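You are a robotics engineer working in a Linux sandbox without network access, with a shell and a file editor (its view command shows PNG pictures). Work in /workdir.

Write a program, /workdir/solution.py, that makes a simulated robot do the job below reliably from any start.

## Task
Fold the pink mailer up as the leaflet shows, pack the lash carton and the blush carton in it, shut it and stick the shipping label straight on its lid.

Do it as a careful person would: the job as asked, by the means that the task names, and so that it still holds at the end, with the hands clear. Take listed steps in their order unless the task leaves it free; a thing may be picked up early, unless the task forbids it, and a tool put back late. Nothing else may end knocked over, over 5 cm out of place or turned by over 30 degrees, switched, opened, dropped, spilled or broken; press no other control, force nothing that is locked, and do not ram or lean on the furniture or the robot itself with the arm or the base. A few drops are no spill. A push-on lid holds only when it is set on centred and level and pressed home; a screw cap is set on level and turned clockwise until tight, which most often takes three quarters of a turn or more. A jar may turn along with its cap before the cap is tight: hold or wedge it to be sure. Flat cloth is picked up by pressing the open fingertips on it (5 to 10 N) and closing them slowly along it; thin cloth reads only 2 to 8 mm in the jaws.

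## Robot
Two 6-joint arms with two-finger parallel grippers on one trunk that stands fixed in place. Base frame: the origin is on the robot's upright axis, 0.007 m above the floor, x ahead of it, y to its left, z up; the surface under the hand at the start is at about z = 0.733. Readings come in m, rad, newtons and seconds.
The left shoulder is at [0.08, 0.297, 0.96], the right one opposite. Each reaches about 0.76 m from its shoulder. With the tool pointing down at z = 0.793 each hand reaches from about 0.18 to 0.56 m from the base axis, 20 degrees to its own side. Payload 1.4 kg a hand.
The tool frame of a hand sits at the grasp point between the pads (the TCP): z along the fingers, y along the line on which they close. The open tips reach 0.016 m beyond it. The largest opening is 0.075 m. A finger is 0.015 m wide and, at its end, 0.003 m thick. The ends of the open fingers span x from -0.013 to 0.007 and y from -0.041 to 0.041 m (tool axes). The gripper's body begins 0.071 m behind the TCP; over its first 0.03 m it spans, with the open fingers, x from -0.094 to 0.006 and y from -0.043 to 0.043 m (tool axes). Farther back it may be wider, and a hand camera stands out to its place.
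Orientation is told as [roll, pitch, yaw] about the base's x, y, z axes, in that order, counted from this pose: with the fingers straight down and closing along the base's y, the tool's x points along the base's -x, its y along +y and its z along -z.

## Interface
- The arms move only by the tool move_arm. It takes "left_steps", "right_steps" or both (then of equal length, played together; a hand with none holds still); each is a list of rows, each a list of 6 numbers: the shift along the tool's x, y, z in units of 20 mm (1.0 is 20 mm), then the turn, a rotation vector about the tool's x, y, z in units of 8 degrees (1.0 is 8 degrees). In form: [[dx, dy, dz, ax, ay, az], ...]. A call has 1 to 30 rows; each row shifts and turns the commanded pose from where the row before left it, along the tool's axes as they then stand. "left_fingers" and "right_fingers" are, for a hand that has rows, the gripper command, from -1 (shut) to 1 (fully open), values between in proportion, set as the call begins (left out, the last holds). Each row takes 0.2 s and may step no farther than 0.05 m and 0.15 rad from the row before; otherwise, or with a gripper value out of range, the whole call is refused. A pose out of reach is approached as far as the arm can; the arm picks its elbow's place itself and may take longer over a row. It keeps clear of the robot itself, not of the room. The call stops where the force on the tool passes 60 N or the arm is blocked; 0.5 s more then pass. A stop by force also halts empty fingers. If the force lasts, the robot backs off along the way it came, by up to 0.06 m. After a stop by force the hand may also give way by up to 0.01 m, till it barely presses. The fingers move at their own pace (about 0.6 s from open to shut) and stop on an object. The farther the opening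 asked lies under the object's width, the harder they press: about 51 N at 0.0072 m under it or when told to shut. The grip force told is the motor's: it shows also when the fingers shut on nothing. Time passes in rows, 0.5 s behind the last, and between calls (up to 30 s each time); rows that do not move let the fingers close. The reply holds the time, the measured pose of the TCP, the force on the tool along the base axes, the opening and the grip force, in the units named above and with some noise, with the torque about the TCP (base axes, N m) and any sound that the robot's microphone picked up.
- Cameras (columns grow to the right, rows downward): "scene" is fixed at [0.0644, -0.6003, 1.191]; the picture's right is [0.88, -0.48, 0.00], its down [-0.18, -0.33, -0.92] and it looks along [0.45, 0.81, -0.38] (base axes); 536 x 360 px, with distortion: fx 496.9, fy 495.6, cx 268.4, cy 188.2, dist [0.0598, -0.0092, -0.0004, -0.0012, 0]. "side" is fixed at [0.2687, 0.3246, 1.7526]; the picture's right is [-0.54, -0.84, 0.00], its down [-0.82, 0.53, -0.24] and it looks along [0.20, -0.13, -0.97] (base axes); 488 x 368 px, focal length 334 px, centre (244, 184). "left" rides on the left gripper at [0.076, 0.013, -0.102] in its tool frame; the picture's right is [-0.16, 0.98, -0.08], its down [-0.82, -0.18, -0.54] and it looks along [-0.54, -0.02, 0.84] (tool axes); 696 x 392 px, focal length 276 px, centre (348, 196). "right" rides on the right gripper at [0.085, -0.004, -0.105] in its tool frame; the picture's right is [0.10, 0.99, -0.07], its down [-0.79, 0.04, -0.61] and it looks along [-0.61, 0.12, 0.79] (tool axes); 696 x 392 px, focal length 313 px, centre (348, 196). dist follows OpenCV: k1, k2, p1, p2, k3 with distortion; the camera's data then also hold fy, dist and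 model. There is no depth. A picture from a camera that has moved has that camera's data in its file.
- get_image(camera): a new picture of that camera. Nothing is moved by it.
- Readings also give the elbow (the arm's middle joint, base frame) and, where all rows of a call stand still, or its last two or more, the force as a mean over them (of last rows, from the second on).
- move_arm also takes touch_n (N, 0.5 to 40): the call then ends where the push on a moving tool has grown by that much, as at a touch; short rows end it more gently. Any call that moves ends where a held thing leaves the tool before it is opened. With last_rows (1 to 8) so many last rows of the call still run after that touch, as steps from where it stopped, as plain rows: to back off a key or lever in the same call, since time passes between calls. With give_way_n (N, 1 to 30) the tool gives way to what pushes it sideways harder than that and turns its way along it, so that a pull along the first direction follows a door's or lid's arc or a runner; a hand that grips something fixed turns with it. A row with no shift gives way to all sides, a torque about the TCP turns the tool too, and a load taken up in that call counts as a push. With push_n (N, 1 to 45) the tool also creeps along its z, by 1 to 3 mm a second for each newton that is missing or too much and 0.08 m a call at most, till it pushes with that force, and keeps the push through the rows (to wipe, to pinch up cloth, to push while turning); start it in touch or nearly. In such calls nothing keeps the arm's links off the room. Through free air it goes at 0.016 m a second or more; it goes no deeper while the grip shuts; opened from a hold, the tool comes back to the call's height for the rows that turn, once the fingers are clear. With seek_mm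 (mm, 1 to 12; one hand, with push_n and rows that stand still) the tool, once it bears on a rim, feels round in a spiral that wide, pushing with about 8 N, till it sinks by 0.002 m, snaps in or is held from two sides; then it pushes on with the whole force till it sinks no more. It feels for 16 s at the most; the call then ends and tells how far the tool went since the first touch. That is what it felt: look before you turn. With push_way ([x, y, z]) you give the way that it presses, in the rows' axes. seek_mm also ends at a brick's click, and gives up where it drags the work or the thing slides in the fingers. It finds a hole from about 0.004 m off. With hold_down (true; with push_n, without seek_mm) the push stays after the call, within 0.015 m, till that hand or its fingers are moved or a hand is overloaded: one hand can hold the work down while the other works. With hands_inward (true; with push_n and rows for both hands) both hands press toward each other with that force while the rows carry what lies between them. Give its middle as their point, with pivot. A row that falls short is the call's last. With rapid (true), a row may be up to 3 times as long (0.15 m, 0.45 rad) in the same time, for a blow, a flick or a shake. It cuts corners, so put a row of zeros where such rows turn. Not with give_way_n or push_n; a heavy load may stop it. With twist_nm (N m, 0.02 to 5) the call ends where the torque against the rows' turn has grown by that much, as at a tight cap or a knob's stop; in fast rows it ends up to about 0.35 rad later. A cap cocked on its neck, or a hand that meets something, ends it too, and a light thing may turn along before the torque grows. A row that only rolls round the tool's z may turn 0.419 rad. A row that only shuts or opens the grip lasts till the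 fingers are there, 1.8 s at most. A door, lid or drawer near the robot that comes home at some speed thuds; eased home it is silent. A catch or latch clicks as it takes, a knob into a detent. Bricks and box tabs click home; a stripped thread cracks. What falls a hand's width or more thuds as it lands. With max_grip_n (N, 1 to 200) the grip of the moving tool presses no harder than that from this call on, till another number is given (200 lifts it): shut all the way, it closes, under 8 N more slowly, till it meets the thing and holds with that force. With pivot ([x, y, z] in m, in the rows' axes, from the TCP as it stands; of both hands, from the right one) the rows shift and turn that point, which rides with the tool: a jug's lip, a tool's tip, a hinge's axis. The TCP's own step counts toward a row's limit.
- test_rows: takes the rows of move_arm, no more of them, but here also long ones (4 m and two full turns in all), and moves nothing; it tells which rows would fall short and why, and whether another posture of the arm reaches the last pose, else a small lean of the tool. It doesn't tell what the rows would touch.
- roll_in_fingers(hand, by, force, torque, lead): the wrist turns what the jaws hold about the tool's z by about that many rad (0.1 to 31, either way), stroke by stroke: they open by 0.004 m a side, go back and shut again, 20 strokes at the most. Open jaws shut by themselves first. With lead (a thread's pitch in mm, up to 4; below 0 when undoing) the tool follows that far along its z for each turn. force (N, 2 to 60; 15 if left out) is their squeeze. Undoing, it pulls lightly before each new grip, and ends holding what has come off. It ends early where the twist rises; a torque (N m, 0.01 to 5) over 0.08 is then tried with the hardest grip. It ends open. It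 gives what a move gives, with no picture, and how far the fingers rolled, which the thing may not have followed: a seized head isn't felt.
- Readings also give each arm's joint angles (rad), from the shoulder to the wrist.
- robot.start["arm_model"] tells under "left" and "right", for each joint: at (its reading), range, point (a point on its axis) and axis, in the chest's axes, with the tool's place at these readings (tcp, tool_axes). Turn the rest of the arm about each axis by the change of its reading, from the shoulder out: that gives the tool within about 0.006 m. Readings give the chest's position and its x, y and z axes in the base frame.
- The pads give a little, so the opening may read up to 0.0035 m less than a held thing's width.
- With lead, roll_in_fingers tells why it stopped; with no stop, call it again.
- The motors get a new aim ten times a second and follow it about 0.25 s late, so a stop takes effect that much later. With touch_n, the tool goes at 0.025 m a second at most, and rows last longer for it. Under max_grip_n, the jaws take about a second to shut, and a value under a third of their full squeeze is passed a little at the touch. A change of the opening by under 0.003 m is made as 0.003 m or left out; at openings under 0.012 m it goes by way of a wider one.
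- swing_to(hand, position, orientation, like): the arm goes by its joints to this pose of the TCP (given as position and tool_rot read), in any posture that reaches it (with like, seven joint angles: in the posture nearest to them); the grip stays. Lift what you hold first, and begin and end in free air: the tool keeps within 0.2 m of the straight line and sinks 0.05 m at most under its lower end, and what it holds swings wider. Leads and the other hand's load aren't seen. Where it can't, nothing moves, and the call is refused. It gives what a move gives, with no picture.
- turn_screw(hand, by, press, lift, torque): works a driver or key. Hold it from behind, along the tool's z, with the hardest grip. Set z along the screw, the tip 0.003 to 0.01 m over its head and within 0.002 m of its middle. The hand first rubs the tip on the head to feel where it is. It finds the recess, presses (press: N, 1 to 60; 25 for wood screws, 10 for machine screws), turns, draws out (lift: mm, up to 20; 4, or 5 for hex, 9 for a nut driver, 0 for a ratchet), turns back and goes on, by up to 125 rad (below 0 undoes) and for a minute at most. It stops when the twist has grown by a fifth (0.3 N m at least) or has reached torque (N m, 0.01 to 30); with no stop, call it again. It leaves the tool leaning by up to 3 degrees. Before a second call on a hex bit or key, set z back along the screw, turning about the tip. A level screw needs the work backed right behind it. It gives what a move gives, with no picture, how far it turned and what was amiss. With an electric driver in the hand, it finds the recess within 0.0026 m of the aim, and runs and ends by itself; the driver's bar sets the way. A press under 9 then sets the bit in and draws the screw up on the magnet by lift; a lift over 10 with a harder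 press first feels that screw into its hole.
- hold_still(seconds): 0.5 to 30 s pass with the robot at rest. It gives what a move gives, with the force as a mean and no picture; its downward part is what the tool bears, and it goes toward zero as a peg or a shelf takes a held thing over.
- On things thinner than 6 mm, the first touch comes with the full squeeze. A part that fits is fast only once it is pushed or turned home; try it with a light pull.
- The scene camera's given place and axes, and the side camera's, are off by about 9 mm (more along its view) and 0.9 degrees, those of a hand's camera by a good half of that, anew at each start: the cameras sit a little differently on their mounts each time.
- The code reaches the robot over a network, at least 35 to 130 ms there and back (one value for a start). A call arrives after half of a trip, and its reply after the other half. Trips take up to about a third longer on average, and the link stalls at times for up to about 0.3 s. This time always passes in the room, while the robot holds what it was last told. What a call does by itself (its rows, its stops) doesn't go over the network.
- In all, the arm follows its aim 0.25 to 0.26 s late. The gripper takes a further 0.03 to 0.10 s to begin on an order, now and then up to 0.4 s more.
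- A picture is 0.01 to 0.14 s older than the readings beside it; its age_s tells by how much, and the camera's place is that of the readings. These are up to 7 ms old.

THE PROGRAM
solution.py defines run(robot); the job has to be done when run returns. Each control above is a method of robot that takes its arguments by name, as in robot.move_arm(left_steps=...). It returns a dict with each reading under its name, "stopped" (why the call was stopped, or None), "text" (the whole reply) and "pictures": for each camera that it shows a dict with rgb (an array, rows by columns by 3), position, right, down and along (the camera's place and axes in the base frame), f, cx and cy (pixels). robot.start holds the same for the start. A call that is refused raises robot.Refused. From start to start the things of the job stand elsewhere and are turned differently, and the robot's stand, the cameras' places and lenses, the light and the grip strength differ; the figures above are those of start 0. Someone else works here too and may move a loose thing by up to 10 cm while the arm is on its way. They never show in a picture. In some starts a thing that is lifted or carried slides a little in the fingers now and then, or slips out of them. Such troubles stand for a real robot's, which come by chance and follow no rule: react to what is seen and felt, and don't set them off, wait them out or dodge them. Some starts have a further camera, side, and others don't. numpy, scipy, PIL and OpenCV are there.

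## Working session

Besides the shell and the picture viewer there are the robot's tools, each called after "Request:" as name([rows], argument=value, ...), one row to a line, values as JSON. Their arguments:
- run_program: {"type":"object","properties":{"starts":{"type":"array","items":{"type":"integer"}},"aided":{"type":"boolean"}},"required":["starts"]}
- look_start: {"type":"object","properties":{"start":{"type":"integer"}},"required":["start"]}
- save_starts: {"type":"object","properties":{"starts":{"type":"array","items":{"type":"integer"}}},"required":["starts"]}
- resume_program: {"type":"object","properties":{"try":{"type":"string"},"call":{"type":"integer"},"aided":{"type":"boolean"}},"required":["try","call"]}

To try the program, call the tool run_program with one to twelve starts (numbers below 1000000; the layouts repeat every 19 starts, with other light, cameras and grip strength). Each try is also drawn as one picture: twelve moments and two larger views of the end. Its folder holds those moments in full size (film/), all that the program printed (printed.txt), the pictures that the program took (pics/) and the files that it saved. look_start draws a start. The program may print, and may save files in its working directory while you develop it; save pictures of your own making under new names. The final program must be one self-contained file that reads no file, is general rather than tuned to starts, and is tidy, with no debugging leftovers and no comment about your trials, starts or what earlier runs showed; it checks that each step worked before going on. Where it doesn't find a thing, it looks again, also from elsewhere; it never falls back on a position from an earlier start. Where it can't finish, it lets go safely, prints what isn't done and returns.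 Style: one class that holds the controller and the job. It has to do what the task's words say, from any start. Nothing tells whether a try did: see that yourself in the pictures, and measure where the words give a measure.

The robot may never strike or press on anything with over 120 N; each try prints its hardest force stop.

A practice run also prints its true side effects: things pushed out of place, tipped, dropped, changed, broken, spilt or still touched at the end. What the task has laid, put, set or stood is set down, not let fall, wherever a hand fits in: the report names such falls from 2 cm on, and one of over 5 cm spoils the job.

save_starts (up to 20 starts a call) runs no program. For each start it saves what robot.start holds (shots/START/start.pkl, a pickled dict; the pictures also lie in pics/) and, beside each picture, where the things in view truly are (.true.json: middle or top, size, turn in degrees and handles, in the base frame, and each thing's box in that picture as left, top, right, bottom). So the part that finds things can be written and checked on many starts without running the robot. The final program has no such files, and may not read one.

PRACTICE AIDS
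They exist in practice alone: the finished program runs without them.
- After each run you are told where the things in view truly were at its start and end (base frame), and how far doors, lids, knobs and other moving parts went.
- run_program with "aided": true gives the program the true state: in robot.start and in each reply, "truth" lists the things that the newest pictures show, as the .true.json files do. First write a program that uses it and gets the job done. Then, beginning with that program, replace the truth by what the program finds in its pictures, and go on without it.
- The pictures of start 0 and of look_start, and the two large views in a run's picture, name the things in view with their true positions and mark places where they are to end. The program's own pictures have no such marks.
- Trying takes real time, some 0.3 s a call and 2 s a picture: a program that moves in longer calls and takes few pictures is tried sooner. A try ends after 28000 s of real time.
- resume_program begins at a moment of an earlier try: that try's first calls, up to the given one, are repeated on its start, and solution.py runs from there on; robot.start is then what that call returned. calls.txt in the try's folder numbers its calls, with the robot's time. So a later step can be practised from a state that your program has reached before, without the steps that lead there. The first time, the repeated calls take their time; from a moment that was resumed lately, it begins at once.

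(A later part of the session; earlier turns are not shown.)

```bash
cd /workdir && sed -n 76,185p rep.py | cut -c1-420
```

```text
            eq+=f'<equality><joint joint1="{h}f1" joint2="{h}f-1" solref="0.004 1"/></equality><contact><exclude body1="{h}f1" body2="{h}f-1"/></contact>'
            W+='</body>'*7; eq+='<equality>'+''.join(f'<weld name="{h}>{k}" body1="{h}" body2="{k}" active="false" solref="0.004 1" solimp="0.995 0.999 0.001" torquescale="0.05"/>' for k in S.PANELS)+'</equality>'
        for nm in('lash carton','blush carton','label feeder'):
            t=T[nm]; a=np.array(t['size'])*500
            W+=f'<body name="{nm}" pos="{v(t["centre"])}" euler="0 0 {t["yaw"]*D}">'+('<freejoint/>' if 'carton' in nm else '')+g(nm,box(-a[0],a[0],-a[1],a[1],-a[2],a[2]),'card','density="400"')+'</body>'
        X=f'''<mujoco><compiler angle="radian"/><option timestep="0.002" integrator="implicitfast" cone="elliptic" impratio="10" iterations="60" tolerance="1e-9"><flag multiccd="enable"/></option><default><geom solref="0.004 1" solimp="0.98 0.998 0.0005"/>
        <default class="card"><geom density="170" friction="{muc}"/></default><default class="arm"><geom mass="0" friction="{muf}" priority="2"/></default><default class="pad"><geom mass="0" friction="{mu} 0.03 0.01" condim="4" priority="3"/></default></default>
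        <asset>{"".join(meshes)}</asset><worldbody><geom name="table#" type="plane" size="2 2 1" pos="0 0 {z}" friction="{mut}" priority="1"/>{W}</worldbody><actuator>{act}</actuator>{eq}</mujoco>'''
        s.m=m=mujoco.MjModel.from_xml_string(X); s.d=d=mujoco.MjData(m); s.names=[k for k in S.PANELS if k!='floor']
        s.j=np.array([m.joint(k).id for k in s.names]); s.q=m.jnt_qposadr[s.j]; s.peak=np.full(len(s.j),13*D); s.relax=np.zeros(len(s.j)); s.rest=np.zeros(len(s.j))
        s.My=crease*np.array([{'front':190,'back':190,'lid':140,'tuck':135,'ear':58,'outer':114,'top':107,'inner':107,'wing':80}[k.split()[-1]] for k in s.names])*.00172
        s.aim={h:S.pose((300,200*sg,z*1e3+200),S.DOWN) for h,sg in S.SIDE.items()}; s.grip={h:75. for h in S.SIDE}; s.cmd={}
        s.qa={h:m.joint(h+'0').qposadr[0] for h in S.SIDE}; s.touch={}; s.film=[]
        for i,h in enumerate(S.SIDE):
            s.cmd[h]=S.arm_joints(h,s.aim[h])[0]; d.qpos[s.qa[h]:][:8]=d.ctrl[8*i:8*i+8]=np.r_[s.cmd[h],.0375,.0375]
        s.gn=[m.geom(i).name.split('#')[0] for i in range(m.ngeom)]; s.play(.2); s.start=s.reply(); s.start['time']=0
        s.start['pictures']=pickle.load(open(f'/workdir/shots/{int(n)}/start.pkl','rb'))['pictures']
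    KEYS=('peak','relax','rest','aim','grip','cmd','neg'); neg=0
    def state(s): return pickle.dumps((s.d.qpos,s.d.ctrl,s.d.time,s.m.actuator_forcerange,s.m.eq_data,s.d.eq_active,[getattr(s,k) for k in s.KEYS]))
    def load(s,b):
        s.d.qpos[:],s.d.ctrl[:],s.d.time,s.m.actuator_forcerange[:],s.m.eq_data[:],s.d.eq_active[:],r=pickle.loads(b); s.__dict__.update(zip(s.KEYS,r)); s.play(.02)
    def play(s,t,to=None):
        m,d=s.m,s.d; n=int(round(t/.02)); a=dict(s.cmd); f=np.zeros(6)
        for k in range(n):
            for i,h in enumerate(S.SIDE):
                if to and h in to: s.cmd[h]=a[h]+(to[h]-a[h])*(k+1)/n
                d.ctrl[8*i:8*i+6]+=(s.cmd[h]-d.ctrl[8*i:8*i+6])*.2; d.ctrl[8*i+6:8*i+8]+=np.clip((s.grip[h] if s.grip[h]>.01 else -5)/2e3-d.ctrl[8*i+6],-.00125,.00125)
            q=d.qpos[s.q]; s.peak=np.maximum(s.peak,q); s.relax+=(q>s.peak-.1)*(q>1)*(1-s.relax)*.02/4
            if q[1]>139.5*D and s.relax[1]>.8 and s.peak[1]<160*D: s.peak[1]=165*D; s.neg=s.neg+np.array([-.7*('back ear' in k) for k in s.names])
            s.neg=np.maximum(np.minimum(s.neg,(q+13*D)*.6),np.minimum(0,(q-16*D)*.6)); pk=np.maximum(s.peak,13*D-s.neg/.6); s.rest=(s.peak-13*D)*(.47+.09*s.relax)+s.neg; m.dof_frictionloss[m.jnt_dofadr[s.j]]=.13*s.My; m.dof_solimp[m.jnt_dofadr[s.j],:2]=.999; m.dof_solref[m.jnt_dofadr[s.j],0]=.004; m.qpos_spring[s.q]=s.rest; m.jnt_stiffness[s.j]=s.My*(.92-s.soft*(1-np.exp(-(pk-13*D)/.5)))/(pk-(pk-13*D)*.5)
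            for h in S.SIDE:
                a1,a2=s.names.index(h+' top'),s.names.index(h+' inner'); H=h[0].upper()
                if q[a1]+q[a2]>165*D and min(q[:2])>78*D and 5+max([0]+[v for k_,v in s.touch.items() if k_.startswith((H+'.fin',H+'.tip',H+'.sli')) and k_.endswith((h+' inner',h+' top'))])>13: s.relax[a1]=s.relax[a2]=9
            if all(s.relax[s.names.index(h+' top')]>2 for h in S.SIDE): s.relax[:2]=9
            lk=s.relax>2; m.qpos_spring[s.q[lk]]=90*D; m.jnt_stiffness[s.j[lk]]=3; s.relax[lk]=9; m.jnt_stiffness[s.j[:2][lk[:2]]]=10
            mujoco.mj_step(m,d,10)
            if k%5==4 or k==0:
                pads={}
                for i in range(d.ncon):
                    a1,b1=sorted(s.gn[x] for x in d.contact.geom[i])
                    if a1[1]=='.':
                        mujoco.mj_contactForce(m,d,i,f); key=a1+'>'+b1; h='left' if a1[0]=='L' else 'right'
                        if a1[2:]=='pad' and b1 in S.PANELS and f[0]>1: pads.setdefault((h,b1),set()).add(max(d.contact.geom[i]))
                        if not(b1 in S.PANELS and d.eq_active[m.equality(f'{h}>{b1}').id]): s.touch[key]=max(s.touch.get(key,0),f[0])
                for h in S.SIDE:
                    for p in S.PANELS:
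                        e=m.equality(f'{h}>{p}').id
                        if s.grip[h]>.01: d.eq_active[e]=0
                        elif len(pads.get((h,p),()))==2 and not d.eq_active[e] and d.actuator_force[8*(h=='right')+6]<-24 and d.qpos[s.qa[h]+6]<.0016:
                            G=S.invert(s.frame(h))@s.frame(p); m.eq_data[e,:10]=np.r_[0,0,0,G[:3,3]/1e3,np.roll(S.Rotation.from_matrix(G[:3,:3]).as_quat(),1)]; d.eq_active[e]=1
    def frame(s,name): b=s.d.body(name); return S.pose(b.xpos*1e3,b.xmat.reshape(3,3))
    def reply(s,text=''):
        d=s.d; r=dict(stopped=None,text=text,time=round(d.time,1),pictures={})
        for i,h in enumerate(S.SIDE):
            q=d.qpos[s.qa[h]:][:8].copy(); q[:6]+=(d.ctrl[8*i:8*i+6]-q[:6])*S.GIVE/(1+S.GIVE); F=S.arm_frames(h,q[:6]); r[h+'_position']=F[6][:3,3]/1e3; r[h+'_tool_rot']=S.Rotation.from_matrix(F[6][:3,:3]@S.DOWN).as_euler('xyz')
            J=np.c_[S.joint_torques(F,F[6][:3,3],np.eye(3))/1e3,[f[:3,a] for f,a in zip(F,S.AXES)]]; w=-np.linalg.lstsq(J,d.actuator_force[8*i:8*i+6],rcond=1e-2)[0]
            r[h+'_wrist_force']=w[:3]; r[h+'_torque']=w[3:]; r[h+'_gripper_width']=max(0,q[6]+q[7]); r[h+'_finger_force']=-d.actuator_force[8*i+6]
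        def thing(n,F,p=(0,0,0)): return dict(name=n,centre=S.carry(F,p)/1e3,yaw=S.yaw_of(F)/D,tilt=round(np.arccos(min(1,F[2,2]))/D),size=s.T[n]['size'])
        r['truth']=[thing('pink mailer',s.frame('floor'),(0,0,1.35))]+[thing(n,s.frame(n)) for n in('lash carton','blush carton','label feeder')]+[s.T['shipping label']]+[dict(name=S.TRUE_NAME[k],now=a/D) for k,a in zip(s.names,d.qpos[s.q])]
        return r
    def move_arm(s,max_grip_n=None,**k):
        hs=[h for h in S.SIDE if h+'_steps' in k]
        for h in hs:
            if h+'_fingers' in k:
                w=(k[h+'_fingers']+1)*37.5; o=1e3*s.d.qpos[s.qa[h]:][6:8].sum(); s.grip[h]=o-3 if 1.8<o-w<3 else w
            if max_grip_n: i=8*(h=='right')+6; s.m.actuator_forcerange[i:i+2,0]=-min(25,max_grip_n); s.m.dof_damping[s.m.jnt_dofadr[s.m.actuator_trnid[i:i+2,0]]]=min(300,20*max_grip_n)
        for rows in zip(*[k[h+'_steps'] for h in hs]):
            for h,row in zip(hs,rows): s.aim[h]=s.aim[h]@S.nudge(np.array(row)*([20]*3+[8*D]*3))
            to={h:S.arm_joints(h,s.aim[h])[0] for h in hs}
            for h in hs:
                if S.body_gap(S.arm_frames(h,to[h]))<0: s.touch[h+' GUARD']=99
            for h in hs:
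                t=s.T['shipping label']; g=S.block_gap(S.arm_balls(S.arm_frames(h,s.d.qpos[s.qa[h]:][:6])),S.level_pose(*np.array(t['centre'])*1e3,t['yaw']*D)@S.pose((0,28,-37)),(61,71,38))
                if h=='right': B=S.arm_balls(S.arm_frames(h,s.d.qpos[s.qa[h]:][:6])); F=s.frame('floor'); B[:,:3]=S.carry(S.invert(S.level_pose(*F[:2,3],s.z*1e3,S.yaw_of(F))),B[:,:3]); S.LOWB+=list(B[B[:,2]-B[:,3]<90])
                if g<15: s.touch['FEED']=max(s.touch.get('FEED',0),15-g)
            g=S.ball_gap(*[S.arm_balls(S.arm_frames(h,to.get(h,s.cmd[h]))) for h in S.SIDE])
            if g<12: s.touch['GHOST']=max(s.touch.get('GHOST',0),12-g)
            s.play(.2,to)
        s.play(.5); return s.reply(s.sound())
    def sound(s):
        a=dict(zip(s.names,s.d.qpos[s.q]/D)); now={h for h in S.SIDE if a[h+' top']>79 and a[h+' top']+a[h+' inner']>176}; new=now-getattr(s,'home',now); s.home=now
        return 'heard: click, click' if new else ''
    def hold_still(s,seconds): s.play(seconds); return s.reply()
    def get_image(s,camera): return dict(text="",truth=s.reply()["truth"],pictures={camera:s.start['pictures'][camera]})
    def snap(s,which='bl',zoom=1,at=(0,20,60),tag=''):
        P=[(S.carry(s.frame(int(s.m.geom(n).bodyid[0])),V),colour(n)) for n,V in s.verts if 'upper' not in n]; F=s.frame('floor')
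        for w in which.split():
            im=views(P,S.level_pose(*F[:3,3],S.yaw_of(F)),w,zoom,at); cv2.putText(im,f'{s.d.time:.0f}s {w} {tag}',(4,16),0,.5,(0,0,0)); s.film.append(im)
def sheet(F,name,cols=3):
    F=F+[F[0]*0]*(-len(F)%cols if len(F)>cols else 0); cv2.imwrite(name,np.vstack([np.hstack(F[i:i+cols]) for i in range(0,len(F),cols)]))
def trial(tag=None,**o):
    rep=Rep(**o); R=S.Rec(rep); j=S.MailerJob(R); R.job=j; R.rep=rep; R.opt=S.OPT=o
    if tag: b,d=pickle.load(open(f'/workdir/st/{tag}.pkl','rb')); rep.load(b); j.__dict__.update(d); R.upd(rep.reply())
    else: j.box=S.true_box(R.T); j.table=j.box[2,3]; j.gauge=np.eye(4); tag='cal'
    if o.get('err'):
        for h in S.SIDE: j.errors[h][9:12]=rep.rng.normal(0,o['err'],3)
    try: S.experiment(j,tag)
    except Exception: print(' <'.join(f'{f.name}:{f.lineno}' for f in traceback.extract_tb(sys.exc_info()[2])[:0:-1]),repr(sys.exc_info()[1]))
    return rep,j
if __name__=='__main__':
    o={a.split('=')[0]:float(a.split('=')[1]) for a in sys.argv[1:] if '=' in a}; t=time.time()
    rep,j=trial(*[a for a in sys.argv[1:] if '=' not in a],**o); print('took %.0f s'%(time.time()-t))
    if rep.film: sheet(rep.film,'/workdir/v/rep.png')
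```

```bash
cd /workdir && grep -c "s.lift" rep.py; python3 - <<'EOF'
s=open('rep.py').read()
if 's.lift' not in s:
    s=s.replace("            mujoco.mj_step(m,d,10)\n","            mujoco.mj_step(m,d,10); s.lift=max(s.lift,np.degrees(np.arccos(min(1,d.body('floor').xmat[8]))))\n")
    s=s.replace("; neg=0\n","; neg=0; lift=0\n",1)
    open('rep.py','w').write(s)
EOF
cat > sw2.py <<'EOF'
"""sw2.py [N=24] [v=1] k=v ... : random sweep of the lid stage in my model (first attempt only)"""
import sys,io,re,contextlib,numpy as np,multiprocessing as mp
import rep
S=rep.S
def case(i):
    r=np.random.default_rng(1000+i); muf=r.uniform(.6,1.15)
    return dict(n=9,nokeep=1,fails=1,seed=i,noise=.8,err=2.5,muf=round(muf,2),mu=round(max(muf,r.uniform(.9,1.6)),2),muc=round(r.uniform(.4,.8),2),mut=round(r.uniform(.25,.9),2),crease=round(r.uniform(.6,1.25),2))
def one(a):
    i,o=a; c={**case(i),**o}; b=io.StringIO()
    with contextlib.redirect_stdout(b):
        try: R,j=rep.trial('tuck',**c)
        except SystemExit: return i,c,b.getvalue(),-1,0,0
    F=R.frame('floor'); return i,c,b.getvalue(),R.lift,F[:2,3],S.yaw_of(F)/S.DEG
if __name__=='__main__':
    o={a.split('=')[0]:float(a.split('=')[1]) for a in sys.argv[1:]}; N=int(o.pop('N',24)); V=o.pop('v',0); i0=int(o.pop('i0',0)); out=[]
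    with mp.Pool(2,maxtasksperchild=4) as p:
        for i,c,t,lift,xy,yaw in p.imap(one,[(i,o) for i in range(i0,i0+N)]):
            ok='DONE' in t and 'TROUBLE' not in t
            st=' '.join(f'{m[1]} {m[2]},{m[3]}' for m in re.finditer(r'\] (hooked|in.?|out.?|shut) .* l=(-?\d+).*tf=(\d+)',t))
            out.append((ok,lift,xy,yaw,'GHOST' in t or 'GUARD' in t))
            if V>1 or V and(not ok or lift>5): print(i,'OK ' if ok else 'BAD',f'lift{lift:.0f}',*(f'{k}={c[k]}' for k in('muf','mu','muc','mut','crease')),st[:110])
    L=np.array([x[1] for x in out]); P=np.array([x[2] for x in out if x[0]]); Y=np.array([x[3] for x in out if x[0]])
    print(sys.argv[1:],'ok',sum(x[0] for x in out),'/',N,'lift>5:',(L>5).sum(),'>15:',(L>15).sum(),'mean',L.mean().round(1),'xy',P.mean(0).round(),P.std(0).round(),'yaw sd',Y.std().round(1),'ghost',sum(x[4] for x in out))
EOF
./b.sh 99; time python3 sw2.py v=2
```

```text
0
0 OK  lift42 muf=0.89 mu=1.32 muc=0.59 mut=0.38 crease=0.94 hooked 53,108 inc 81,111 out 79,100 shut 92,87
1 OK  lift19 muf=0.94 mu=0.94 muc=0.48 mut=0.81 crease=0.65 hooked 57,110 ina 78,111 out 83,97 shut 84,95
2 OK  lift13 muf=0.81 mu=1.15 muc=0.7 mut=0.5 crease=0.82 hooked 57,108 inb 81,110 out 82,96 shut 81,97
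3 OK  lift15 muf=0.7 mu=1.08 muc=0.6 mut=0.68 crease=1.09 hooked 51,104 inc 84,110 out 81,97 shut 80,97
4 OK  lift2 muf=0.6 mu=0.99 muc=0.46 mut=0.5 crease=1.0 hooked 53,110 ina 68,114 out 77,99 shut 92,87
5 OK  lift28 muf=0.65 mu=1.55 muc=0.51 mut=0.67 crease=1.14 hooked 51,108 inb 78,112 out 78,104 shut 80,97
6 OK  lift20 muf=0.79 mu=1.32 muc=0.52 mut=0.4 crease=1.12 hooked 50,103 inc 61,104 out 65,106 shut 92,87
7 OK  lift21 muf=0.64 mu=1.47 muc=0.66 mut=0.38 crease=0.98 hooked 52,106 inb 81,111 out 79,98 shut 80,97
8 OK  lift21 muf=0.69 mu=1.47 muc=0.49 mut=0.89 crease=1.24 hooked 52,108 inc 79,111 out 79,102 shut 80,97
9 OK  lift9 muf=0.63 mu=1.13 muc=0.42 mut=0.43 crease=1.14 hooked 50,106 inb 78,111 out 79,98 shut 92,87
10 OK  lift18 muf=0.65 mu=1.28 muc=0.77 mut=0.89 crease=1.15 hooked 52,107 inb 78,111 out 79,98 shut 80,98
11 OK  lift11 muf=0.76 mu=1.29 muc=0.49 mut=0.3 crease=0.67 hooked 55,109 ina 75,113 out 83,96 shut 92,87
12 OK  lift23 muf=0.77 mu=1.45 muc=0.5 mut=0.81 crease=0.92 hooked 50,108 inb 77,113 out 79,100 shut 80,98
13 BAD lift21 muf=1.04 mu=1.04 muc=0.67 mut=0.54 crease=1.06 hooked 49,105 inc 55,105 out 60,104 shut 40,61
14 OK  lift28 muf=0.84 mu=1.31 muc=0.76 mut=0.9 crease=0.93 hooked 60,109 ina 80,109 out 83,99 shut 84,95
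15 OK  lift20 muf=0.8 mu=1.32 muc=0.66 mut=0.31 crease=0.62 hooked 56,110 ina 76,113 out 82,95 shut 92,87
16 OK  lift15 muf=0.73 mu=1.21 muc=0.54 mut=0.63 crease=0.87 hooked 50,109 ina 70,114 out 80,98 shut 80,98
17 OK  lift10 muf=1.11 mu=1.47 muc=0.79 mut=0.64 crease=0.64 hooked 58,109 inb 61,109 out 81,96 shut 93,86
18 OK  lift16 muf=0.93 mu=1.22 muc=0.75 mut=0.78 crease=0.94 hooked 54,109 inb 78,112 out 78,98 shut 92,88
19 OK  lift8 muf=0.72 mu=1.18 muc=0.59 mut=0.79 crease=0.74 hooked 56,110 ina 68,114 out 79,98 shut 79,98
20 OK  lift5 muf=0.92 mu=1.1 muc=0.43 mut=0.71 crease=0.66 hooked 54,110 ina 69,115 out 81,97 shut 92,87
21 OK  lift9 muf=0.81 mu=0.96 muc=0.8 mut=0.32 crease=0.71 hooked 51,107 inb 82,112 out 81,96 shut 93,87
22 OK  lift22 muf=0.6 mu=1.54 muc=0.64 mut=0.67 crease=0.93 hooked 51,107 ina 74,112 out 79,98 shut 79,98
23 OK  lift23 muf=0.79 mu=1.53 muc=0.76 mut=0.74 crease=1.14 hooked 58,108 ina 59,108 out 63,107 shut 84,94
['v=2'] ok 23 / 24 lift>5: 23 >15: 14 mean 17.4 xy [430.  57.] [11. 16.] yaw sd 5.1 ghost 1
real	0m54.121s
user	1m46.166s
sys	0m0.237s
```

```bash
cd /workdir && grep -n "def O\b\|^O=\|^OPT\|def troubled" -A2 dev/devlib.py | cut -c1-200; cp -r src src_v12; cat > sw3.py <<'EOF'
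"""sw3.py design [N=24] [v=1] k=v,k=v ... : tuck_in designs (tk.py) from cached 'hooked' states"""
import sys,io,re,os,pickle,contextlib,numpy as np,multiprocessing as mp
import rep
S=rep.S
exec(open('/workdir/tk.py').read(),S.__dict__)
def case(i):
    r=np.random.default_rng(1000+i); muf=r.uniform(.6,1.15)
    c=dict(n=9,nokeep=1,fails=1,seed=i,noise=.8,err=2.5,muf=round(muf,2),mu=round(max(muf,r.uniform(.9,1.6)),2),muc=round(r.uniform(.4,.8),2),mut=round(r.uniform(.25,.9),2),crease=round(r.uniform(.6,1.25),2))
    if i%4==3: c.update(muf=round(r.uniform(.35,.6),2),mu=round(r.uniform(.6,.9),2),mut=round(r.uniform(.2,.5),2),muc=round(r.uniform(.3,.5),2))
    return c
class Stop(BaseException): pass
def prepared(i,c,tag):
    f=f'/tmp/hk_{tag}_{i}.pkl'
    if not os.path.exists(f):
        old=S.MailerJob.tuck_in
        def stop(j):
            d={k:v for k,v in j.__dict__.items() if k!='robot'}; pickle.dump((j.robot.rep.state(),d),open(f,'wb')); raise Stop
        S.MailerJob.tuck_in=stop
        try: rep.trial('tuck',**c)
        except Stop: pass
        finally: S.MailerJob.tuck_in=old
    r=rep.Rep(**c); R=S.Rec(r); j=S.MailerJob(R); R.job=j; R.rep=r; R.opt=S.OPT=c; b,d=pickle.load(open(f,'rb')); r.load(b); j.__dict__.update(d); R.upd(r.reply()); r.lift=0
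    return r,j
def one(a):
    i,name,o=a; c={**case(i),**o}; b=io.StringIO(); err=''
    if not o.get('pic'): S.snap=lambda *a,**k:0
    with contextlib.redirect_stdout(b):
        R,j=prepared(i,c,int(o.get('hk',0))); F0=R.frame('floor')
        try: getattr(S,name)(j)
        except RuntimeError as e: err=str(e)
    if R.film: rep.sheet(R.film,'/workdir/v/rep.png')
    d=S.invert(F0)@R.frame('floor'); A=dict(zip(R.names,R.d.qpos[R.q]/S.DEG))
    return i,c,b.getvalue()+err,R.lift,np.linalg.norm(d[:2,3]),abs(S.yaw_of(d))/S.DEG,A['lid']>68 and A['lid']+A['tuck']>171 and not err,err
if __name__=='__main__':
    P=lambda L:{a.split('=')[0]:float(a.split('=')[1]) for a in L if '=' in a}
    g=P([a for a in sys.argv[2:] if ',' not in a]); N=int(g.pop('N',32)); V=g.pop('v',0); i0=int(g.pop('i0',0))
    for var in [a for a in sys.argv[2:] if ',' in a] or ['']:
        o={**g,**P(var.split(','))}; out=[]
        with mp.Pool(2,maxtasksperchild=8) as p:
            for i,c,t,lift,xy,yaw,ok,err in p.imap(one,[(i,sys.argv[1],o) for i in range(i0,i0+N)]):
                st=' '.join(f'{m[1]} {m[2]},{m[3]}' for m in re.finditer(r'\] (\w+) .* l=(-?\d+).*tf=(\d+)',t))
                out.append((ok,lift,xy,yaw,'GHOST' in t or 'GUARD' in t,'BENT' in t))
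                if V>2: print(t)
                if V>1 or V and(not ok or lift>8): print(i,'OK ' if ok else 'BAD',f'lift{lift:.0f}',*(c[k] for k in('muf','mu','muc','mut','crease')),st[:130],err)
        X=np.array(out,float); L=X[:,1]
        print(f'{var:28} ok {X[:,0].sum():.0f}/{N} lift>5:{(L>5).sum()} >15:{(L>15).sum()} mean {L.mean():.1f} | shift {X[:,2].mean():.0f} max {X[:,2].max():.0f} yaw {X[:,3].mean():.1f} max {X[:,3].max():.0f} ghost {X[:,4].sum():.0f} bent {X[:,5].sum():.0f}',flush=True)
EOF
cat > tk.py <<'EOF'
def cur(self): self.tuck_in()
def horn(self,y,z,pitch,push=(0,0,0),x=20,w=60,side=.6):
    return self.near("left", (x, y, z), slant(pitch, 90) + [side, 0, 0], (-1, 0, 0), push, (0, -w/2, 0))
def A(self):
    def fork(lid, up=0, press=0):
        place = carry(self.panel("lid", lid=lid), (-O('fx',66), 229 - 27 / np.sin(lid * DEG), 0)) + [0, -19, up]
        return self.near("right", place, slant(O('fl',52), 0), (-1, 0, 0), (O('fpx',0)*press, -O('fy',.4) * press * np.cos(lid * DEG), -press))
    self.go("right", [self.behind(y=84), self.behind(-70, 80, 135), fork(50, 45)], 34, speed=200)
    self.settle("right", within=2)
    deep=horn(self,O('hy',-49),O('hz',46),O('hp',27),(0,O('hpy',0),-O('hd',0)))
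    self.move(right=[fork(54, 3), fork(60, 0, 3)], left=[self.goal['left'],deep],speed=60)
    for press in (O('p0',6), O('p0',6)+O('dp',4), O('p0',6)+2*O('dp',4)):
        self.go("right", [fork(O('l1',70), 0, press)] * 2, speed=60)
        if self.tip("right")[2, 3] < fork(63, 6)[0][2, 3]:
            break
    status(self, f"in{press:.0f}", *SIDE); snap(self, "L f", 1.2)
    p2,dx=O('p2',27),O('dx',0)
    if O('turn',0):
        self.move(speed=60,left=[horn(self,-57.5+19*np.sin(p2*DEG),63-19*np.cos(p2*DEG),p2,(0,0,-O('td',0)))],right=[fork(O('l2',72), 0, O('pr2',5))]); status(self,'turn',*SIDE); snap(self, "L", 1.2)
    self.move(speed=O('sp',60), left=[horn(self,O('y2',-55), 66, p2,x=20+dx), horn(self,O('y3',-66), O('z3',105), p2,x=20+dx)], right=[fork(O('l2',72), 0, O('pr2',5))]); status(self, "out", *SIDE); snap(self, "L f", 1.2)
    self.move(speed=100, left=[self.shifted("left", (-60, -20, 20))], right=[fork(85, 0, 6)])
    self.go("right", [fork(85), fork(85), fork(85, 40)], 50); status(self, "shut", *SIDE)
EOF
time python3 sw3.py A a=0, ; time python3 sw3.py A fx=45, fx=30, dx=20, p2=45, p2=45,turn=1 pr2=10, hz=41,hd=3 hpy=3,
```

```text
101:OPT={}
102:def O(k,v): return OPT.get(k,v)
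103-def moments(j):
104-    r=j.robot.rep; d=r.d; m=r.m
--
115:def troubled(j):
116-    dprint('TROUBLE',' <'.join(f'{f.name}:{f.lineno}' for f in traceback.extract_tb(sys.exc_info()[2])[:0:-1] if f.name not in('require','send','move')),str(sys.exc_info()[1])[:150])
117-    j.robot.fails=j.robot.__dict__.get('fails',0)+1
a=0,                         ok 31/32 lift>5:23 >15:14 mean 14.4 | shift 26 max 85 yaw 3.9 max 16 ghost 1 bent 0
fx=45,                       ok 31/32 lift>5:19 >15:7 mean 8.7 | shift 25 max 57 yaw 4.3 max 11 ghost 32 bent 0
fx=30,                       ok 30/32 lift>5:17 >15:9 mean 8.4 | shift 23 max 50 yaw 2.6 max 8 ghost 32 bent 0
dx=20,                       ok 31/32 lift>5:23 >15:15 mean 13.7 | shift 30 max 79 yaw 4.7 max 15 ghost 31 bent 0
p2=45,                       ok 27/32 lift>5:7 >15:0 mean 3.3 | shift 13 max 40 yaw 3.0 max 8 ghost 0 bent 0
p2=45,turn=1                 ok 27/32 lift>5:2 >15:0 mean 2.1 | shift 11 max 40 yaw 3.0 max 8 ghost 0 bent 0
pr2=10,                      ok 32/32 lift>5:24 >15:15 mean 18.5 | shift 23 max 61 yaw 7.7 max 24 ghost 4 bent 0
hz=41,hd=3                   ok 31/32 lift>5:22 >15:15 mean 17.5 | shift 32 max 82 yaw 3.9 max 26 ghost 1 bent 0
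hpy=3,                       ok 32/32 lift>5:20 >15:12 mean 11.2 | shift 23 max 61 yaw 3.6 max 9 ghost 4 bent 0
real	0m56.238s
user	1m47.838s
sys	0m0.245s

real	4m23.592s
user	8m28.074s
sys	0m1.013s
```

```bash
cd /workdir && python3 sw3.py A v=1 p2=45,turn=1 p2=45,turn=1,pr2=9 p2=45,turn=1,pr2=9,hz=42,hd=3 p2=45,pr2=9,hz=42,hd=3 | cut -c1-150
```

```text
6 BAD lift2 0.79 1.32 0.52 0.4 1.12 in14 61,104 turn 61,104 out 69,84 shut 60,53 
13 BAD lift1 1.04 1.04 0.67 0.54 1.06 in14 55,105 turn 57,104 out 79,63 shut 59,54 
14 OK  lift15 0.84 1.31 0.76 0.9 0.93 in6 80,109 turn 80,117 out 83,95 shut 87,92 
23 BAD lift0 0.42 0.63 0.44 0.28 1.14 in10 59,104 turn 59,103 out 77,57 shut 56,53 
26 BAD lift4 0.69 1.32 0.48 0.27 0.97 in6 64,112 turn 63,115 out 61,102 shut 55,61 
28 BAD lift2 1.05 1.17 0.67 0.37 1.14 in14 58,107 turn 59,106 out 69,88 shut 59,56 
p2=45,turn=1                 ok 27/32 lift>5:2 >15:0 mean 2.1 | shift 11 max 40 yaw 3.0 max 8 ghost 0 bent 0
5 OK  lift14 0.65 1.55 0.51 0.67 1.14 in10 78,112 turn 78,120 out 88,91 shut 88,91 
6 BAD lift4 0.79 1.32 0.52 0.4 1.12 in14 61,104 turn 61,104 out 86,54 shut 60,54 
12 OK  lift10 0.77 1.45 0.5 0.81 0.92 in10 77,113 turn 78,122 out 87,92 shut 87,92 
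13 BAD lift1 1.04 1.04 0.67 0.54 1.06 in14 55,105 turn 57,104 out 86,56 shut 59,55 
14 OK  lift15 0.84 1.31 0.76 0.9 0.93 in6 80,109 turn 82,117 out 86,95 shut 92,87 
18 OK  lift8 0.93 1.22 0.75 0.78 0.94 in10 78,112 turn 78,121 out 92,88 shut 92,88 
22 OK  lift13 0.6 1.54 0.64 0.67 0.93 in6 74,112 turn 77,119 out 87,93 shut 86,93 
23 BAD lift0 0.42 0.63 0.44 0.28 1.14 in10 59,104 turn 59,103 out 86,52 shut 56,52 
28 BAD lift3 1.05 1.17 0.67 0.37 1.14 in14 58,107 turn 59,106 out 57,100 shut 59,57 
p2=45,turn=1,pr2=9           ok 28/32 lift>5:11 >15:0 mean 4.3 | shift 11 max 35 yaw 3.7 max 14 ghost 0 bent 0
0 OK  lift10 0.89 1.32 0.59 0.38 0.94 in14 80,112 turn 80,122 out 92,87 shut 92,87 
5 OK  lift12 0.65 1.55 0.51 0.67 1.14 in10 76,113 turn 78,121 out 88,91 shut 88,91 
10 OK  lift8 0.65 1.28 0.77 0.89 1.15 in10 77,112 turn 77,120 out 85,93 shut 85,94 
12 OK  lift10 0.77 1.45 0.5 0.81 0.92 in10 76,114 turn 78,123 out 88,92 shut 88,92 
13 BAD lift1 1.04 1.04 0.67 0.54 1.06 in14 56,106 turn 57,105 out 86,57 shut 59,55 
14 OK  lift15 0.84 1.31 0.76 0.9 0.93 in6 80,110 turn 82,118 out 86,101 shut 88,91 
17 OK  lift9 1.11 1.47 0.79 0.64 0.64 in10 62,110 turn 81,121 out 92,87 shut 93,87 
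18 OK  lift9 0.93 1.22 0.75 0.78 0.94 in10 77,113 turn 77,122 out 91,88 shut 91,88 
22 OK  lift14 0.6 1.54 0.64 0.67 0.93 in6 74,113 turn 77,120 out 87,92 shut 86,93 
23 BAD lift0 0.42 0.63 0.44 0.28 1.14 in10 60,105 turn 60,106 out 61,101 shut 55,57 
24 BAD lift1 0.78 1.08 0.55 0.83 1.01 in10 61,108 turn 61,109 out 61,99 shut 59,56 
26 OK  lift12 0.69 1.32 0.48 0.27 0.97 in6 64,113 turn 65,118 out 92,87 shut 92,87 
28 BAD lift4 1.05 1.17 0.67 0.37 1.14 in14 59,108 turn 59,108 out 57,100 shut 59,56 
29 OK  lift11 1.06 1.48 0.42 0.37 0.84 in14 79,112 turn 79,122 out 92,88 shut 92,87 
p2=45,turn=1,pr2=9,hz=42,hd=3 ok 28/32 lift>5:13 >15:0 mean 5.2 | shift 12 max 41 yaw 4.2 max 12 ghost 0 bent 0
0 OK  lift11 0.89 1.32 0.59 0.38 0.94 in14 80,112 out 92,87 shut 92,87 
1 OK  lift9 0.94 0.94 0.48 0.81 0.65 in6 77,112 out 90,89 shut 91,89 
5 OK  lift16 0.65 1.55 0.51 0.67 1.14 in10 76,113 out 89,91 shut 89,91 
10 OK  lift9 0.65 1.28 0.77 0.89 1.15 in10 77,112 out 86,93 shut 86,93 
12 OK  lift15 0.77 1.45 0.5 0.81 0.92 in10 76,114 out 88,91 shut 88,91 
13 BAD lift4 1.04 1.04 0.67 0.54 1.06 in14 56,106 out 86,55 shut 59,55 
14 OK  lift18 0.84 1.31 0.76 0.9 0.93 in6 80,110 out 85,104 shut 92,87 
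16 OK  lift9 0.73 1.21 0.54 0.63 0.87 in6 70,115 out 88,92 shut 87,92 
17 OK  lift10 1.11 1.47 0.79 0.64 0.64 in10 62,110 out 92,88 shut 92,87 
18 OK  lift13 0.93 1.22 0.75 0.78 0.94 in10 77,113 out 92,88 shut 92,87 
22 OK  lift14 0.6 1.54 0.64 0.67 0.93 in6 74,113 out 87,92 shut 87,93 
28 BAD lift7 1.05 1.17 0.67 0.37 1.14 in14 59,108 out 58,100 shut 59,55 
29 OK  lift11 1.06 1.48 0.42 0.37 0.84 in14 79,112 out 92,88 shut 92,87 
p2=45,pr2=9,hz=42,hd=3       ok 30/32 lift>5:19 >15:2 mean 6.8 | shift 13 max 31 yaw 4.7 max 22 ghost 0 bent 0
```

```bash
cd /workdir && python3 sw3.py A v=3 N=1 i0=6 pic=1 p2=45,turn=1 | sed -E 's/ F\[[^]]*\]//g; s/ (lbe|lfe|rbe|rfe|bw|liw|low|lwt|riw|row|rwt|fw|llw|rlw)=-?[0-9]+//g' | cut -c1-330
```

```text
[6 517.2] in14 l[0 4 2] w60.0 r[-3 15 19] w34.1 box[-2 5 -0] -0 l=61 tf=104 | L.pad>front:11 L.fing>tuck:9 FEED:6 L.fin>tuck:6 R.pad>lid:17 R.pad>tuck:6 R.tip>lid:7 L.tip>tuck:9
[7 518.3] turn l[0 2 1] w60.0 r[-3 17 22] w34.0 box[-2 5 -0] -0 l=61 tf=104 | L.pad>front:11 R.tip>lid:7 R.pad>lid:9 L.tip>tuck:9
[8 520.0] out l[ 1 2 -1] w60.0 r[-13 -4 11] w35.3 box[-14 -12 0] 3 l=69 tf=84 | L.pad>front:8 R.tip>lid:17 R.pad>lid:9 L.tip>tuck:8 R.pad>tuck:10
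[10 522.8] shut l[1 1 0] w60.0 r[-4 0 2] w50.0 box[-8 -6 0] 5 l=60 tf=53 | R.tip>lid:12 R.pad>tuck:7 R.tip>tuck:1

6 BAD lift2 0.79 1.32 0.52 0.4 1.12 in14 61,104 turn 61,104 out 69,84 shut 60,53 
p2=45,turn=1                 ok 0/1 lift>5:0 >15:0 mean 2.1 | shift 10 max 10 yaw 5.6 max 6 ghost 0 bent 0
```

View /workdir/v/rep.png

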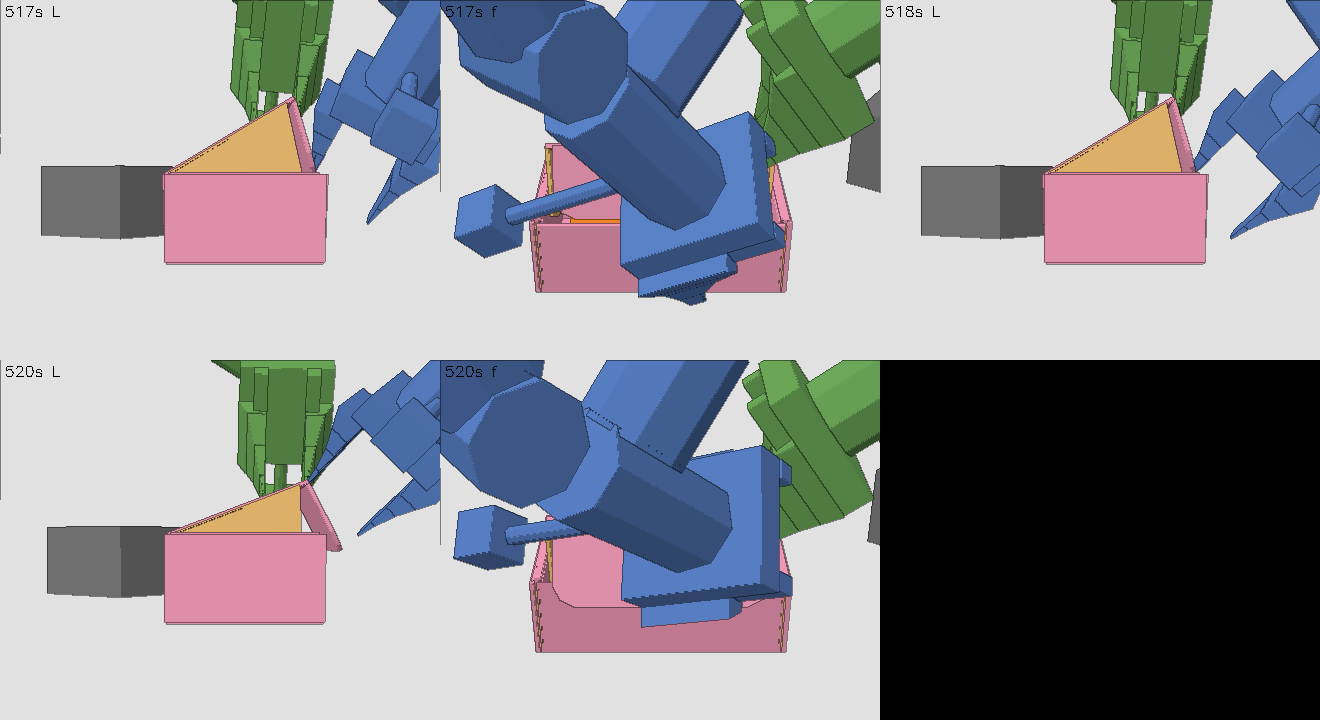

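```bash
cd /workdir && cat >> tk.py <<'EOF'
def hook2(self):
    def bend(lid, tuck, pitch, force):
        edge = carry(self.panel("tuck", lid=lid, tuck=tuck), (0, 286, 0))
        push = force * unit([0, 56.5, 57] - edge)
        self.move(speed=60, left=[self.horn(edge[1] - 5.5, edge[2] - 18, pitch, push)], right=[self.behind(push=0.9 * push[1])])
        return -self.lag("left") @ self.box[:3, 1]
    lid, tuck = self.angles["lid"], self.angles["tuck"]
    _, y, z = carry(self.panel("tuck"), (0, 286, 0))
    self.move(fingers={"left": 60, "right": 46}, speed=200,
              left=[self.horn(y - 24, z + 25, 0)] * 2 + [self.horn(y - 22, z - 18, -8)],
              right=[self.behind(-130, 74, 120), self.behind(-30, 74, 50), self.behind()])
    self.settle(*SIDE)
    force = 0
    for *step, more in ((lid, tuck + 12, -8, 1.2), (lid / 2 + 21, 78, -6, 0.8), (41, 98, -2, 0.5), (43, 112, 4, 0.3), (50, 112, 10, 0), (58, 112, 18, 0)):
        force = np.clip(force + more + 0.08 * bend(*step, force + more), 0, 4.5)
    self.force=force
MailerJob.hook_tuck=hook2
def B(self):
    def fork(lid, up=0, press=0):
        place = carry(self.panel("lid", lid=lid), (-O('fx',66), 229 - 27 / np.sin(lid * DEG), 0)) + [0, -19, up]
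        return self.near("right", place, slant(O('fl',52), 0), (-1, 0, 0), (O('fpx',0)*press, -O('fy',.4) * press * np.cos(lid * DEG), -press))
    hz,hp,f=O('hz',42),O('hp',24),self.force
    hy=-57.5+(63-hz)*np.tan(hp*DEG)
    self.move(speed=60,left=[self.horn(hy+O('gap',4), hz, hp, (0,f,-O('hd',1.5)))] * 2, right=[self.behind(push=.9*f)]); status(self, "deep", *SIDE)
    self.move(left=[self.horn(hy, hz, hp)], right=[self.behind()]); status(self, "hooked", *SIDE); snap(self, "L", 1.5)
    self.go("right", [self.behind(y=84), self.behind(-70, 80, 135), fork(50, 45)], 34, speed=200)
    self.settle("right", within=2)
    self.go('right',[fork(54, 3), fork(60, 0, 3)],speed=60)
    for press in (O('p0',5), O('p0',5)+O('dp',3), O('p0',5)+2*O('dp',3)):
        self.move(right=[fork(O('l1',68), 0, press)] * 2, left=[self.horn(hy,hz,hp,(0,O('hpy',0)*press,0))], speed=60)
        if self.tip("right")[2, 3] < fork(O('lok',63), 6)[0][2, 3]:
            break
    status(self, f"in{press:.0f}", *SIDE); snap(self, "L", 1.5)
    p2=O('p2',48)
    self.move(speed=60,left=[self.horn(O('y1',-47),O('z1',52),p2)],right=[fork(O('l2',72), 0, O('pr2',5))]); status(self,'turn',*SIDE); snap(self, "L", 1.5)
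    self.move(speed=O('sp',60), left=[self.horn(O('y2',-58), 66, p2), self.horn(O('y3',-80), O('z3',95), p2)], right=[fork(O('l3',72), 0, O('pr3',5))]); status(self, "out", *SIDE); snap(self, "L", 1.5)
    self.move(speed=100, left=[self.shifted("left", (-60, -20, 20))], right=[fork(85, 0, 6)])
    self.go("right", [fork(85), fork(85), fork(85, 40)], 50); status(self, "shut", *SIDE)
EOF
time python3 sw3.py B hk=1 v=1 a=0, hz=38, hpy=.4, | cut -c1-150
```

```text
0 OK  lift9 0.89 1.32 0.59 0.38 0.94 over -3,47 80 86,48 off 46,48 seen 46,48 deep 56,113 hooked 56,112 in8 70,113 turn 68,121 out 67,105 shut 92,87 
1 OK  lift10 0.94 0.94 0.48 0.81 0.65 over -3,47 80 87,45 off 47,45 seen 47,45 deep 61,114 hooked 61,113 in5 72,112 turn 79,120 out 84,95 shut 84,95 
2 OK  lift11 0.81 1.15 0.7 0.5 0.82 over -3,47 80 85,48 off 46,48 seen 46,47 deep 61,112 hooked 60,112 in5 76,110 turn 79,118 out 85,94 shut 85,94 
13 BAD lift1 1.04 1.04 0.67 0.54 1.06 over -3,47 80 86,46 off 45,46 seen 45,46 deep 51,111 hooked 51,110 in11 57,109 turn 58,107 out 61,101 shut 59,57
14 OK  lift12 0.84 1.31 0.76 0.9 0.93 over -3,47 80 83,48 off 44,48 seen 43,47 deep 65,112 hooked 64,112 in5 76,110 turn 80,116 out 82,106 shut 85,94 
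17 OK  lift22 1.11 1.47 0.79 0.64 0.64 over -3,47 80 87,46 off 47,46 seen 47,46 deep 61,112 hooked 61,112 in5 74,111 turn 79,119 out 81,113 shut 90,89
24 BAD lift1 0.78 1.08 0.55 0.83 1.01 over -3,47 80 83,48 off 44,48 seen 43,47 deep 56,111 hooked 56,110 in8 63,110 turn 62,111 out 69,87 shut 60,56 
25 OK  lift10 1.05 1.34 0.46 0.42 0.77 over -3,47 80 86,48 off 46,47 seen 46,47 deep 62,112 hooked 62,112 in5 76,110 turn 78,118 out 86,93 shut 92,87 
26 BAD lift6 0.69 1.32 0.48 0.27 0.97 over -3,47 80 86,47 off 46,46 seen 45,46 deep 51,118 hooked 52,115 in5 66,114 turn 65,119 out 60,106 shut 55,61 
29 BAD lift5 1.06 1.48 0.42 0.37 0.84 over -3,47 80 86,48 off 46,47 seen 46,47 deep 58,113 hooked 58,113 in8 66,112 turn 64,117 out 59,104 shut 58,59 
a=0,                         ok 28/32 lift>5:11 >15:1 mean 3.8 | shift 20 max 56 yaw 5.6 max 13 ghost 0 bent 0
0 OK  lift11 0.89 1.32 0.59 0.38 0.94 deep 58,115 hooked 58,114 in8 68,114 turn 65,119 out 65,108 shut 92,87 
1 OK  lift10 0.94 0.94 0.48 0.81 0.65 deep 63,115 hooked 63,115 in11 73,111 turn 78,119 out 83,95 shut 83,96 
2 OK  lift10 0.81 1.15 0.7 0.5 0.82 deep 63,114 hooked 62,113 in5 74,112 turn 80,118 out 87,92 shut 91,88 
6 OK  lift9 0.79 1.32 0.52 0.4 1.12 deep 57,112 hooked 57,111 in8 64,111 turn 62,112 out 63,105 shut 92,87 
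12 OK  lift8 0.77 1.45 0.5 0.81 0.92 deep 55,115 hooked 55,115 in5 65,115 turn 64,118 out 63,107 shut 90,90 
13 BAD lift1 1.04 1.04 0.67 0.54 1.06 deep 53,113 hooked 53,112 in11 58,111 turn 58,108 out 61,102 shut 58,58 
14 OK  lift15 0.84 1.31 0.76 0.9 0.93 deep 67,114 hooked 66,114 in5 73,112 turn 79,116 out 82,107 shut 86,93 
17 OK  lift23 1.11 1.47 0.79 0.64 0.64 deep 63,114 hooked 63,114 in5 72,112 turn 79,119 out 82,115 shut 90,90 
18 OK  lift9 0.93 1.22 0.75 0.78 0.94 deep 60,115 hooked 60,115 in11 72,111 turn 76,122 out 79,98 shut 79,98 
25 OK  lift11 1.05 1.34 0.46 0.42 0.77 deep 64,114 hooked 64,113 in5 73,112 turn 79,118 out 87,92 shut 93,87 
29 BAD lift3 1.06 1.48 0.42 0.37 0.84 deep 60,115 hooked 59,115 in5 64,114 turn 62,115 out 59,102 shut 58,58 
hz=38,                       ok 30/32 lift>5:12 >15:2 mean 4.8 | shift 22 max 58 yaw 6.0 max 16 ghost 0 bent 0
0 OK  lift10 0.89 1.32 0.59 0.38 0.94 deep 56,113 hooked 56,112 in8 68,114 turn 66,119 out 66,105 shut 92,87 
1 OK  lift9 0.94 0.94 0.48 0.81 0.65 deep 61,114 hooked 61,113 in8 73,112 turn 80,120 out 84,95 shut 84,95 
2 OK  lift9 0.81 1.15 0.7 0.5 0.82 deep 61,112 hooked 60,112 in5 76,111 turn 79,119 out 83,96 shut 83,96 
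13 BAD lift0 1.04 1.04 0.67 0.54 1.06 deep 51,111 hooked 51,110 in11 56,109 turn 57,108 out 61,101 shut 58,57 
14 OK  lift13 0.84 1.31 0.76 0.9 0.93 deep 65,112 hooked 64,112 in5 76,111 turn 80,117 out 82,105 shut 86,93 
17 OK  lift19 1.11 1.47 0.79 0.64 0.64 deep 61,112 hooked 61,112 in5 74,112 turn 79,119 out 81,108 shut 91,88 
24 BAD lift1 0.78 1.08 0.55 0.83 1.01 deep 56,111 hooked 56,110 in8 63,111 turn 62,111 out 69,87 shut 60,56 
25 OK  lift8 1.05 1.34 0.46 0.42 0.77 deep 62,112 hooked 62,112 in5 75,111 turn 79,118 out 87,93 shut 93,87 
29 BAD lift4 1.06 1.48 0.42 0.37 0.84 deep 58,113 hooked 58,113 in8 66,113 turn 64,116 out 59,103 shut 58,58 
hpy=.4,                      ok 29/32 lift>5:8 >15:1 mean 3.3 | shift 20 max 55 yaw 5.5 max 13 ghost 0 bent 0
real	2m22.876s
user	4m34.669s
sys	0m0.489s
```

```bash
cd /workdir && cat >> tk.py <<'EOF'
def C(self):
    r=O('fr',65)
    def top(lid, up=0, press=0):
        place = carry(self.panel("lid", lid=lid), (-O('fx',40), 119.4+r, 0)) + [0, 0, up]
        return self.near("right", place, slant(O('fl',45), 0), (-1, 0, 0), (O('fpx',0)*press, -O('fy',.25) * press, -press))
    hz,hp,f=O('hz',40),O('hp',24),self.force
    hy=-57.5+(63-hz)*np.tan(hp*DEG)
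    self.move(speed=60,left=[self.horn(hy+O('gap',4), hz, hp, (0,f,-O('hd',1.5)))] * 2, right=[self.behind(push=.9*f)]); status(self, "deep", *SIDE)
    self.move(left=[self.horn(hy, hz, hp)], right=[self.behind()]); snap(self, "L", 1.5)
    self.go("right", [self.behind(y=84), self.behind(-70, 80, 135), top(55, 35)], O('fw',0), speed=200)
    self.go('right',[top(58, 3), top(62, 0, 3)],speed=60)
    press=O('p0',16)
    self.move(right=[top(O('l1',70), 0, press)] * 2, left=[self.horn(hy,hz,hp,(0,O('hpy',.25)*press,0))], speed=60)
    status(self, f"in", *SIDE); snap(self, "L f", 1.5)
    p2=O('p2',48); b=O('hpy2',.25)
    self.move(speed=60,left=[self.horn(O('y1',-47),O('z1',52),p2,(0,b*O('pr2',6),0))],right=[top(O('l2',74), 0, O('pr2',6))]); status(self,'turn',*SIDE); snap(self, "L", 1.5)
    self.move(speed=O('sp',60), left=[self.horn(O('y2',-58), 66, p2), self.horn(O('y3',-80), O('z3',95), p2)], right=[top(O('l3',78), 0, O('pr3',8))]); status(self, "out", *SIDE); snap(self, "L", 1.5)
    self.move(speed=100, left=[self.shifted("left", (-60, -20, 20))], right=[top(85, 0, 8)])
    self.go("right", [top(85), top(85, 40)]); status(self, "shut", *SIDE)
EOF
time python3 sw3.py C hk=1 v=1 a=0, hp=18, p2=38, | cut -c1-150
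```

```text
a=0,                         ok 32/32 lift>5:0 >15:0 mean 0.3 | shift 24 max 34 yaw 3.0 max 8 ghost 32 bent 0
hp=18,                       ok 32/32 lift>5:0 >15:0 mean 0.3 | shift 23 max 33 yaw 2.7 max 7 ghost 32 bent 0
22 OK  lift12 0.6 1.54 0.64 0.67 0.93 deep 58,113 in 72,112 turn 78,118 out 88,112 shut 93,87 
26 OK  lift13 0.69 1.32 0.48 0.27 0.97 deep 53,118 in 72,113 turn 78,120 out 84,114 shut 92,87 
p2=38,                       ok 32/32 lift>5:4 >15:0 mean 1.8 | shift 30 max 56 yaw 2.1 max 8 ghost 32 bent 0
real	2m3.776s
user	3m56.539s
sys	0m0.445s
```

```bash
cd /workdir && python3 - <<'EOF'
s=open('sw3.py').read()
s=s.replace("'GHOST' in t or 'GUARD' in t,'BENT' in t","max([0]+[int(x) for x in re.findall(r'(?:GHOST|GUARD):(\\d+)',t)]),'BENT' in t").replace("ghost {X[:,4].sum():.0f}","ghost {X[:,4].mean():.0f} max {X[:,4].max():.0f}")
open('sw3.py','w').write(s)
EOF
python3 sw3.py C hk=1 v=3 N=1 i0=6 pic=1 a=0, | sed -E 's/ F\[[^]]*\]//g; s/ (lbe|lfe|rbe|rfe|bw|liw|low|lwt|riw|row|rwt|fw|llw|rlw)=-?[0-9]+//g' | cut -c1-300; grep -n "def arm_balls" -A16 src/a_head.py; grep -n "BALLS" -A12 src/a_head.py | head -40
```

```text
[1 508.2] deep l[-3 1 0] w59.8 r[ 0 1 -1] w46.0 box[-4 2 0] -0 l=56 tf=111 | R.tip>back:1 L.fing>tuck:4 FEED:6 L.pad>front:1
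[5 515.4] in l[-2 3 0] w59.7 r[-2 1 1] w0.0 box[-3 2 -0] -1 l=77 tf=110 | FEED:6 L.pad>front:9 R.tip>back:1 R.fing>back:1 L.fing>tuck:7 R.tip>lid:18 GHOST:20 L.tip>tuck:9 L.fin>tuck:8
[6 516.7] turn l[-4 2 -7] w59.9 r[-5 -4 2] w0.0 box[-6 -4 0] 0 l=79 tf=121 | GHOST:7 L.pad>front:9 R.tip>lid:18 L.tip>tuck:6 L.fin>tuck:7
[7 518.4] out l[ 1 2 -1] w60.0 r[ -4 -25 -8] w0.0 box[ -6 -27 0] 1 l=92 tf=87 | L.pad>front:10 R.tip>lid:13 L.tip>tuck:10
[9 521.0] shut l[1 1 0] w60.0 r[-1 -2 -5] w0.0 box[ -6 -23 0] 2 l=92 tf=87 | R.tip>lid:11

6 OK  lift0 0.79 1.32 0.52 0.4 1.12 deep 56,111 in 77,110 turn 79,121 out 92,87 shut 92,87 
a=0,                         ok 1/1 lift>5:0 >15:0 mean 0.1 | shift 25 max 25 yaw 2.7 max 3 ghost 20 max 20 bent 0
274:def arm_balls(frames):
275-    """Balls (x, y, z, radius) that fill the hand and the forearm."""
276-    return np.concatenate([np.c_[carry(frames[index], row[:, :3]), row[:, 3]] for index, row in SHAPE])
277-
278-
279-def ball_gap(some, others):
280-    """The least gap between two sets of balls."""
281-    return (np.linalg.norm(some[:, None, :3] - others[:, :3], axis=2) - some[:, None, 3] - others[:, 3]).min()
282-
283-
284-def block_gap(balls, frame, half):
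285-    """How far the nearest of the balls is from a block, given by its middle's frame and half its size."""
286-    beyond = np.abs(carry(invert(frame), balls[:, :3])) - half
287-    return (np.linalg.norm(np.maximum(beyond, 0), axis=1) + np.minimum(beyond.max(1), 0) - balls[:, 3]).min()
288-
289-
290-def body_gap(frames):
```

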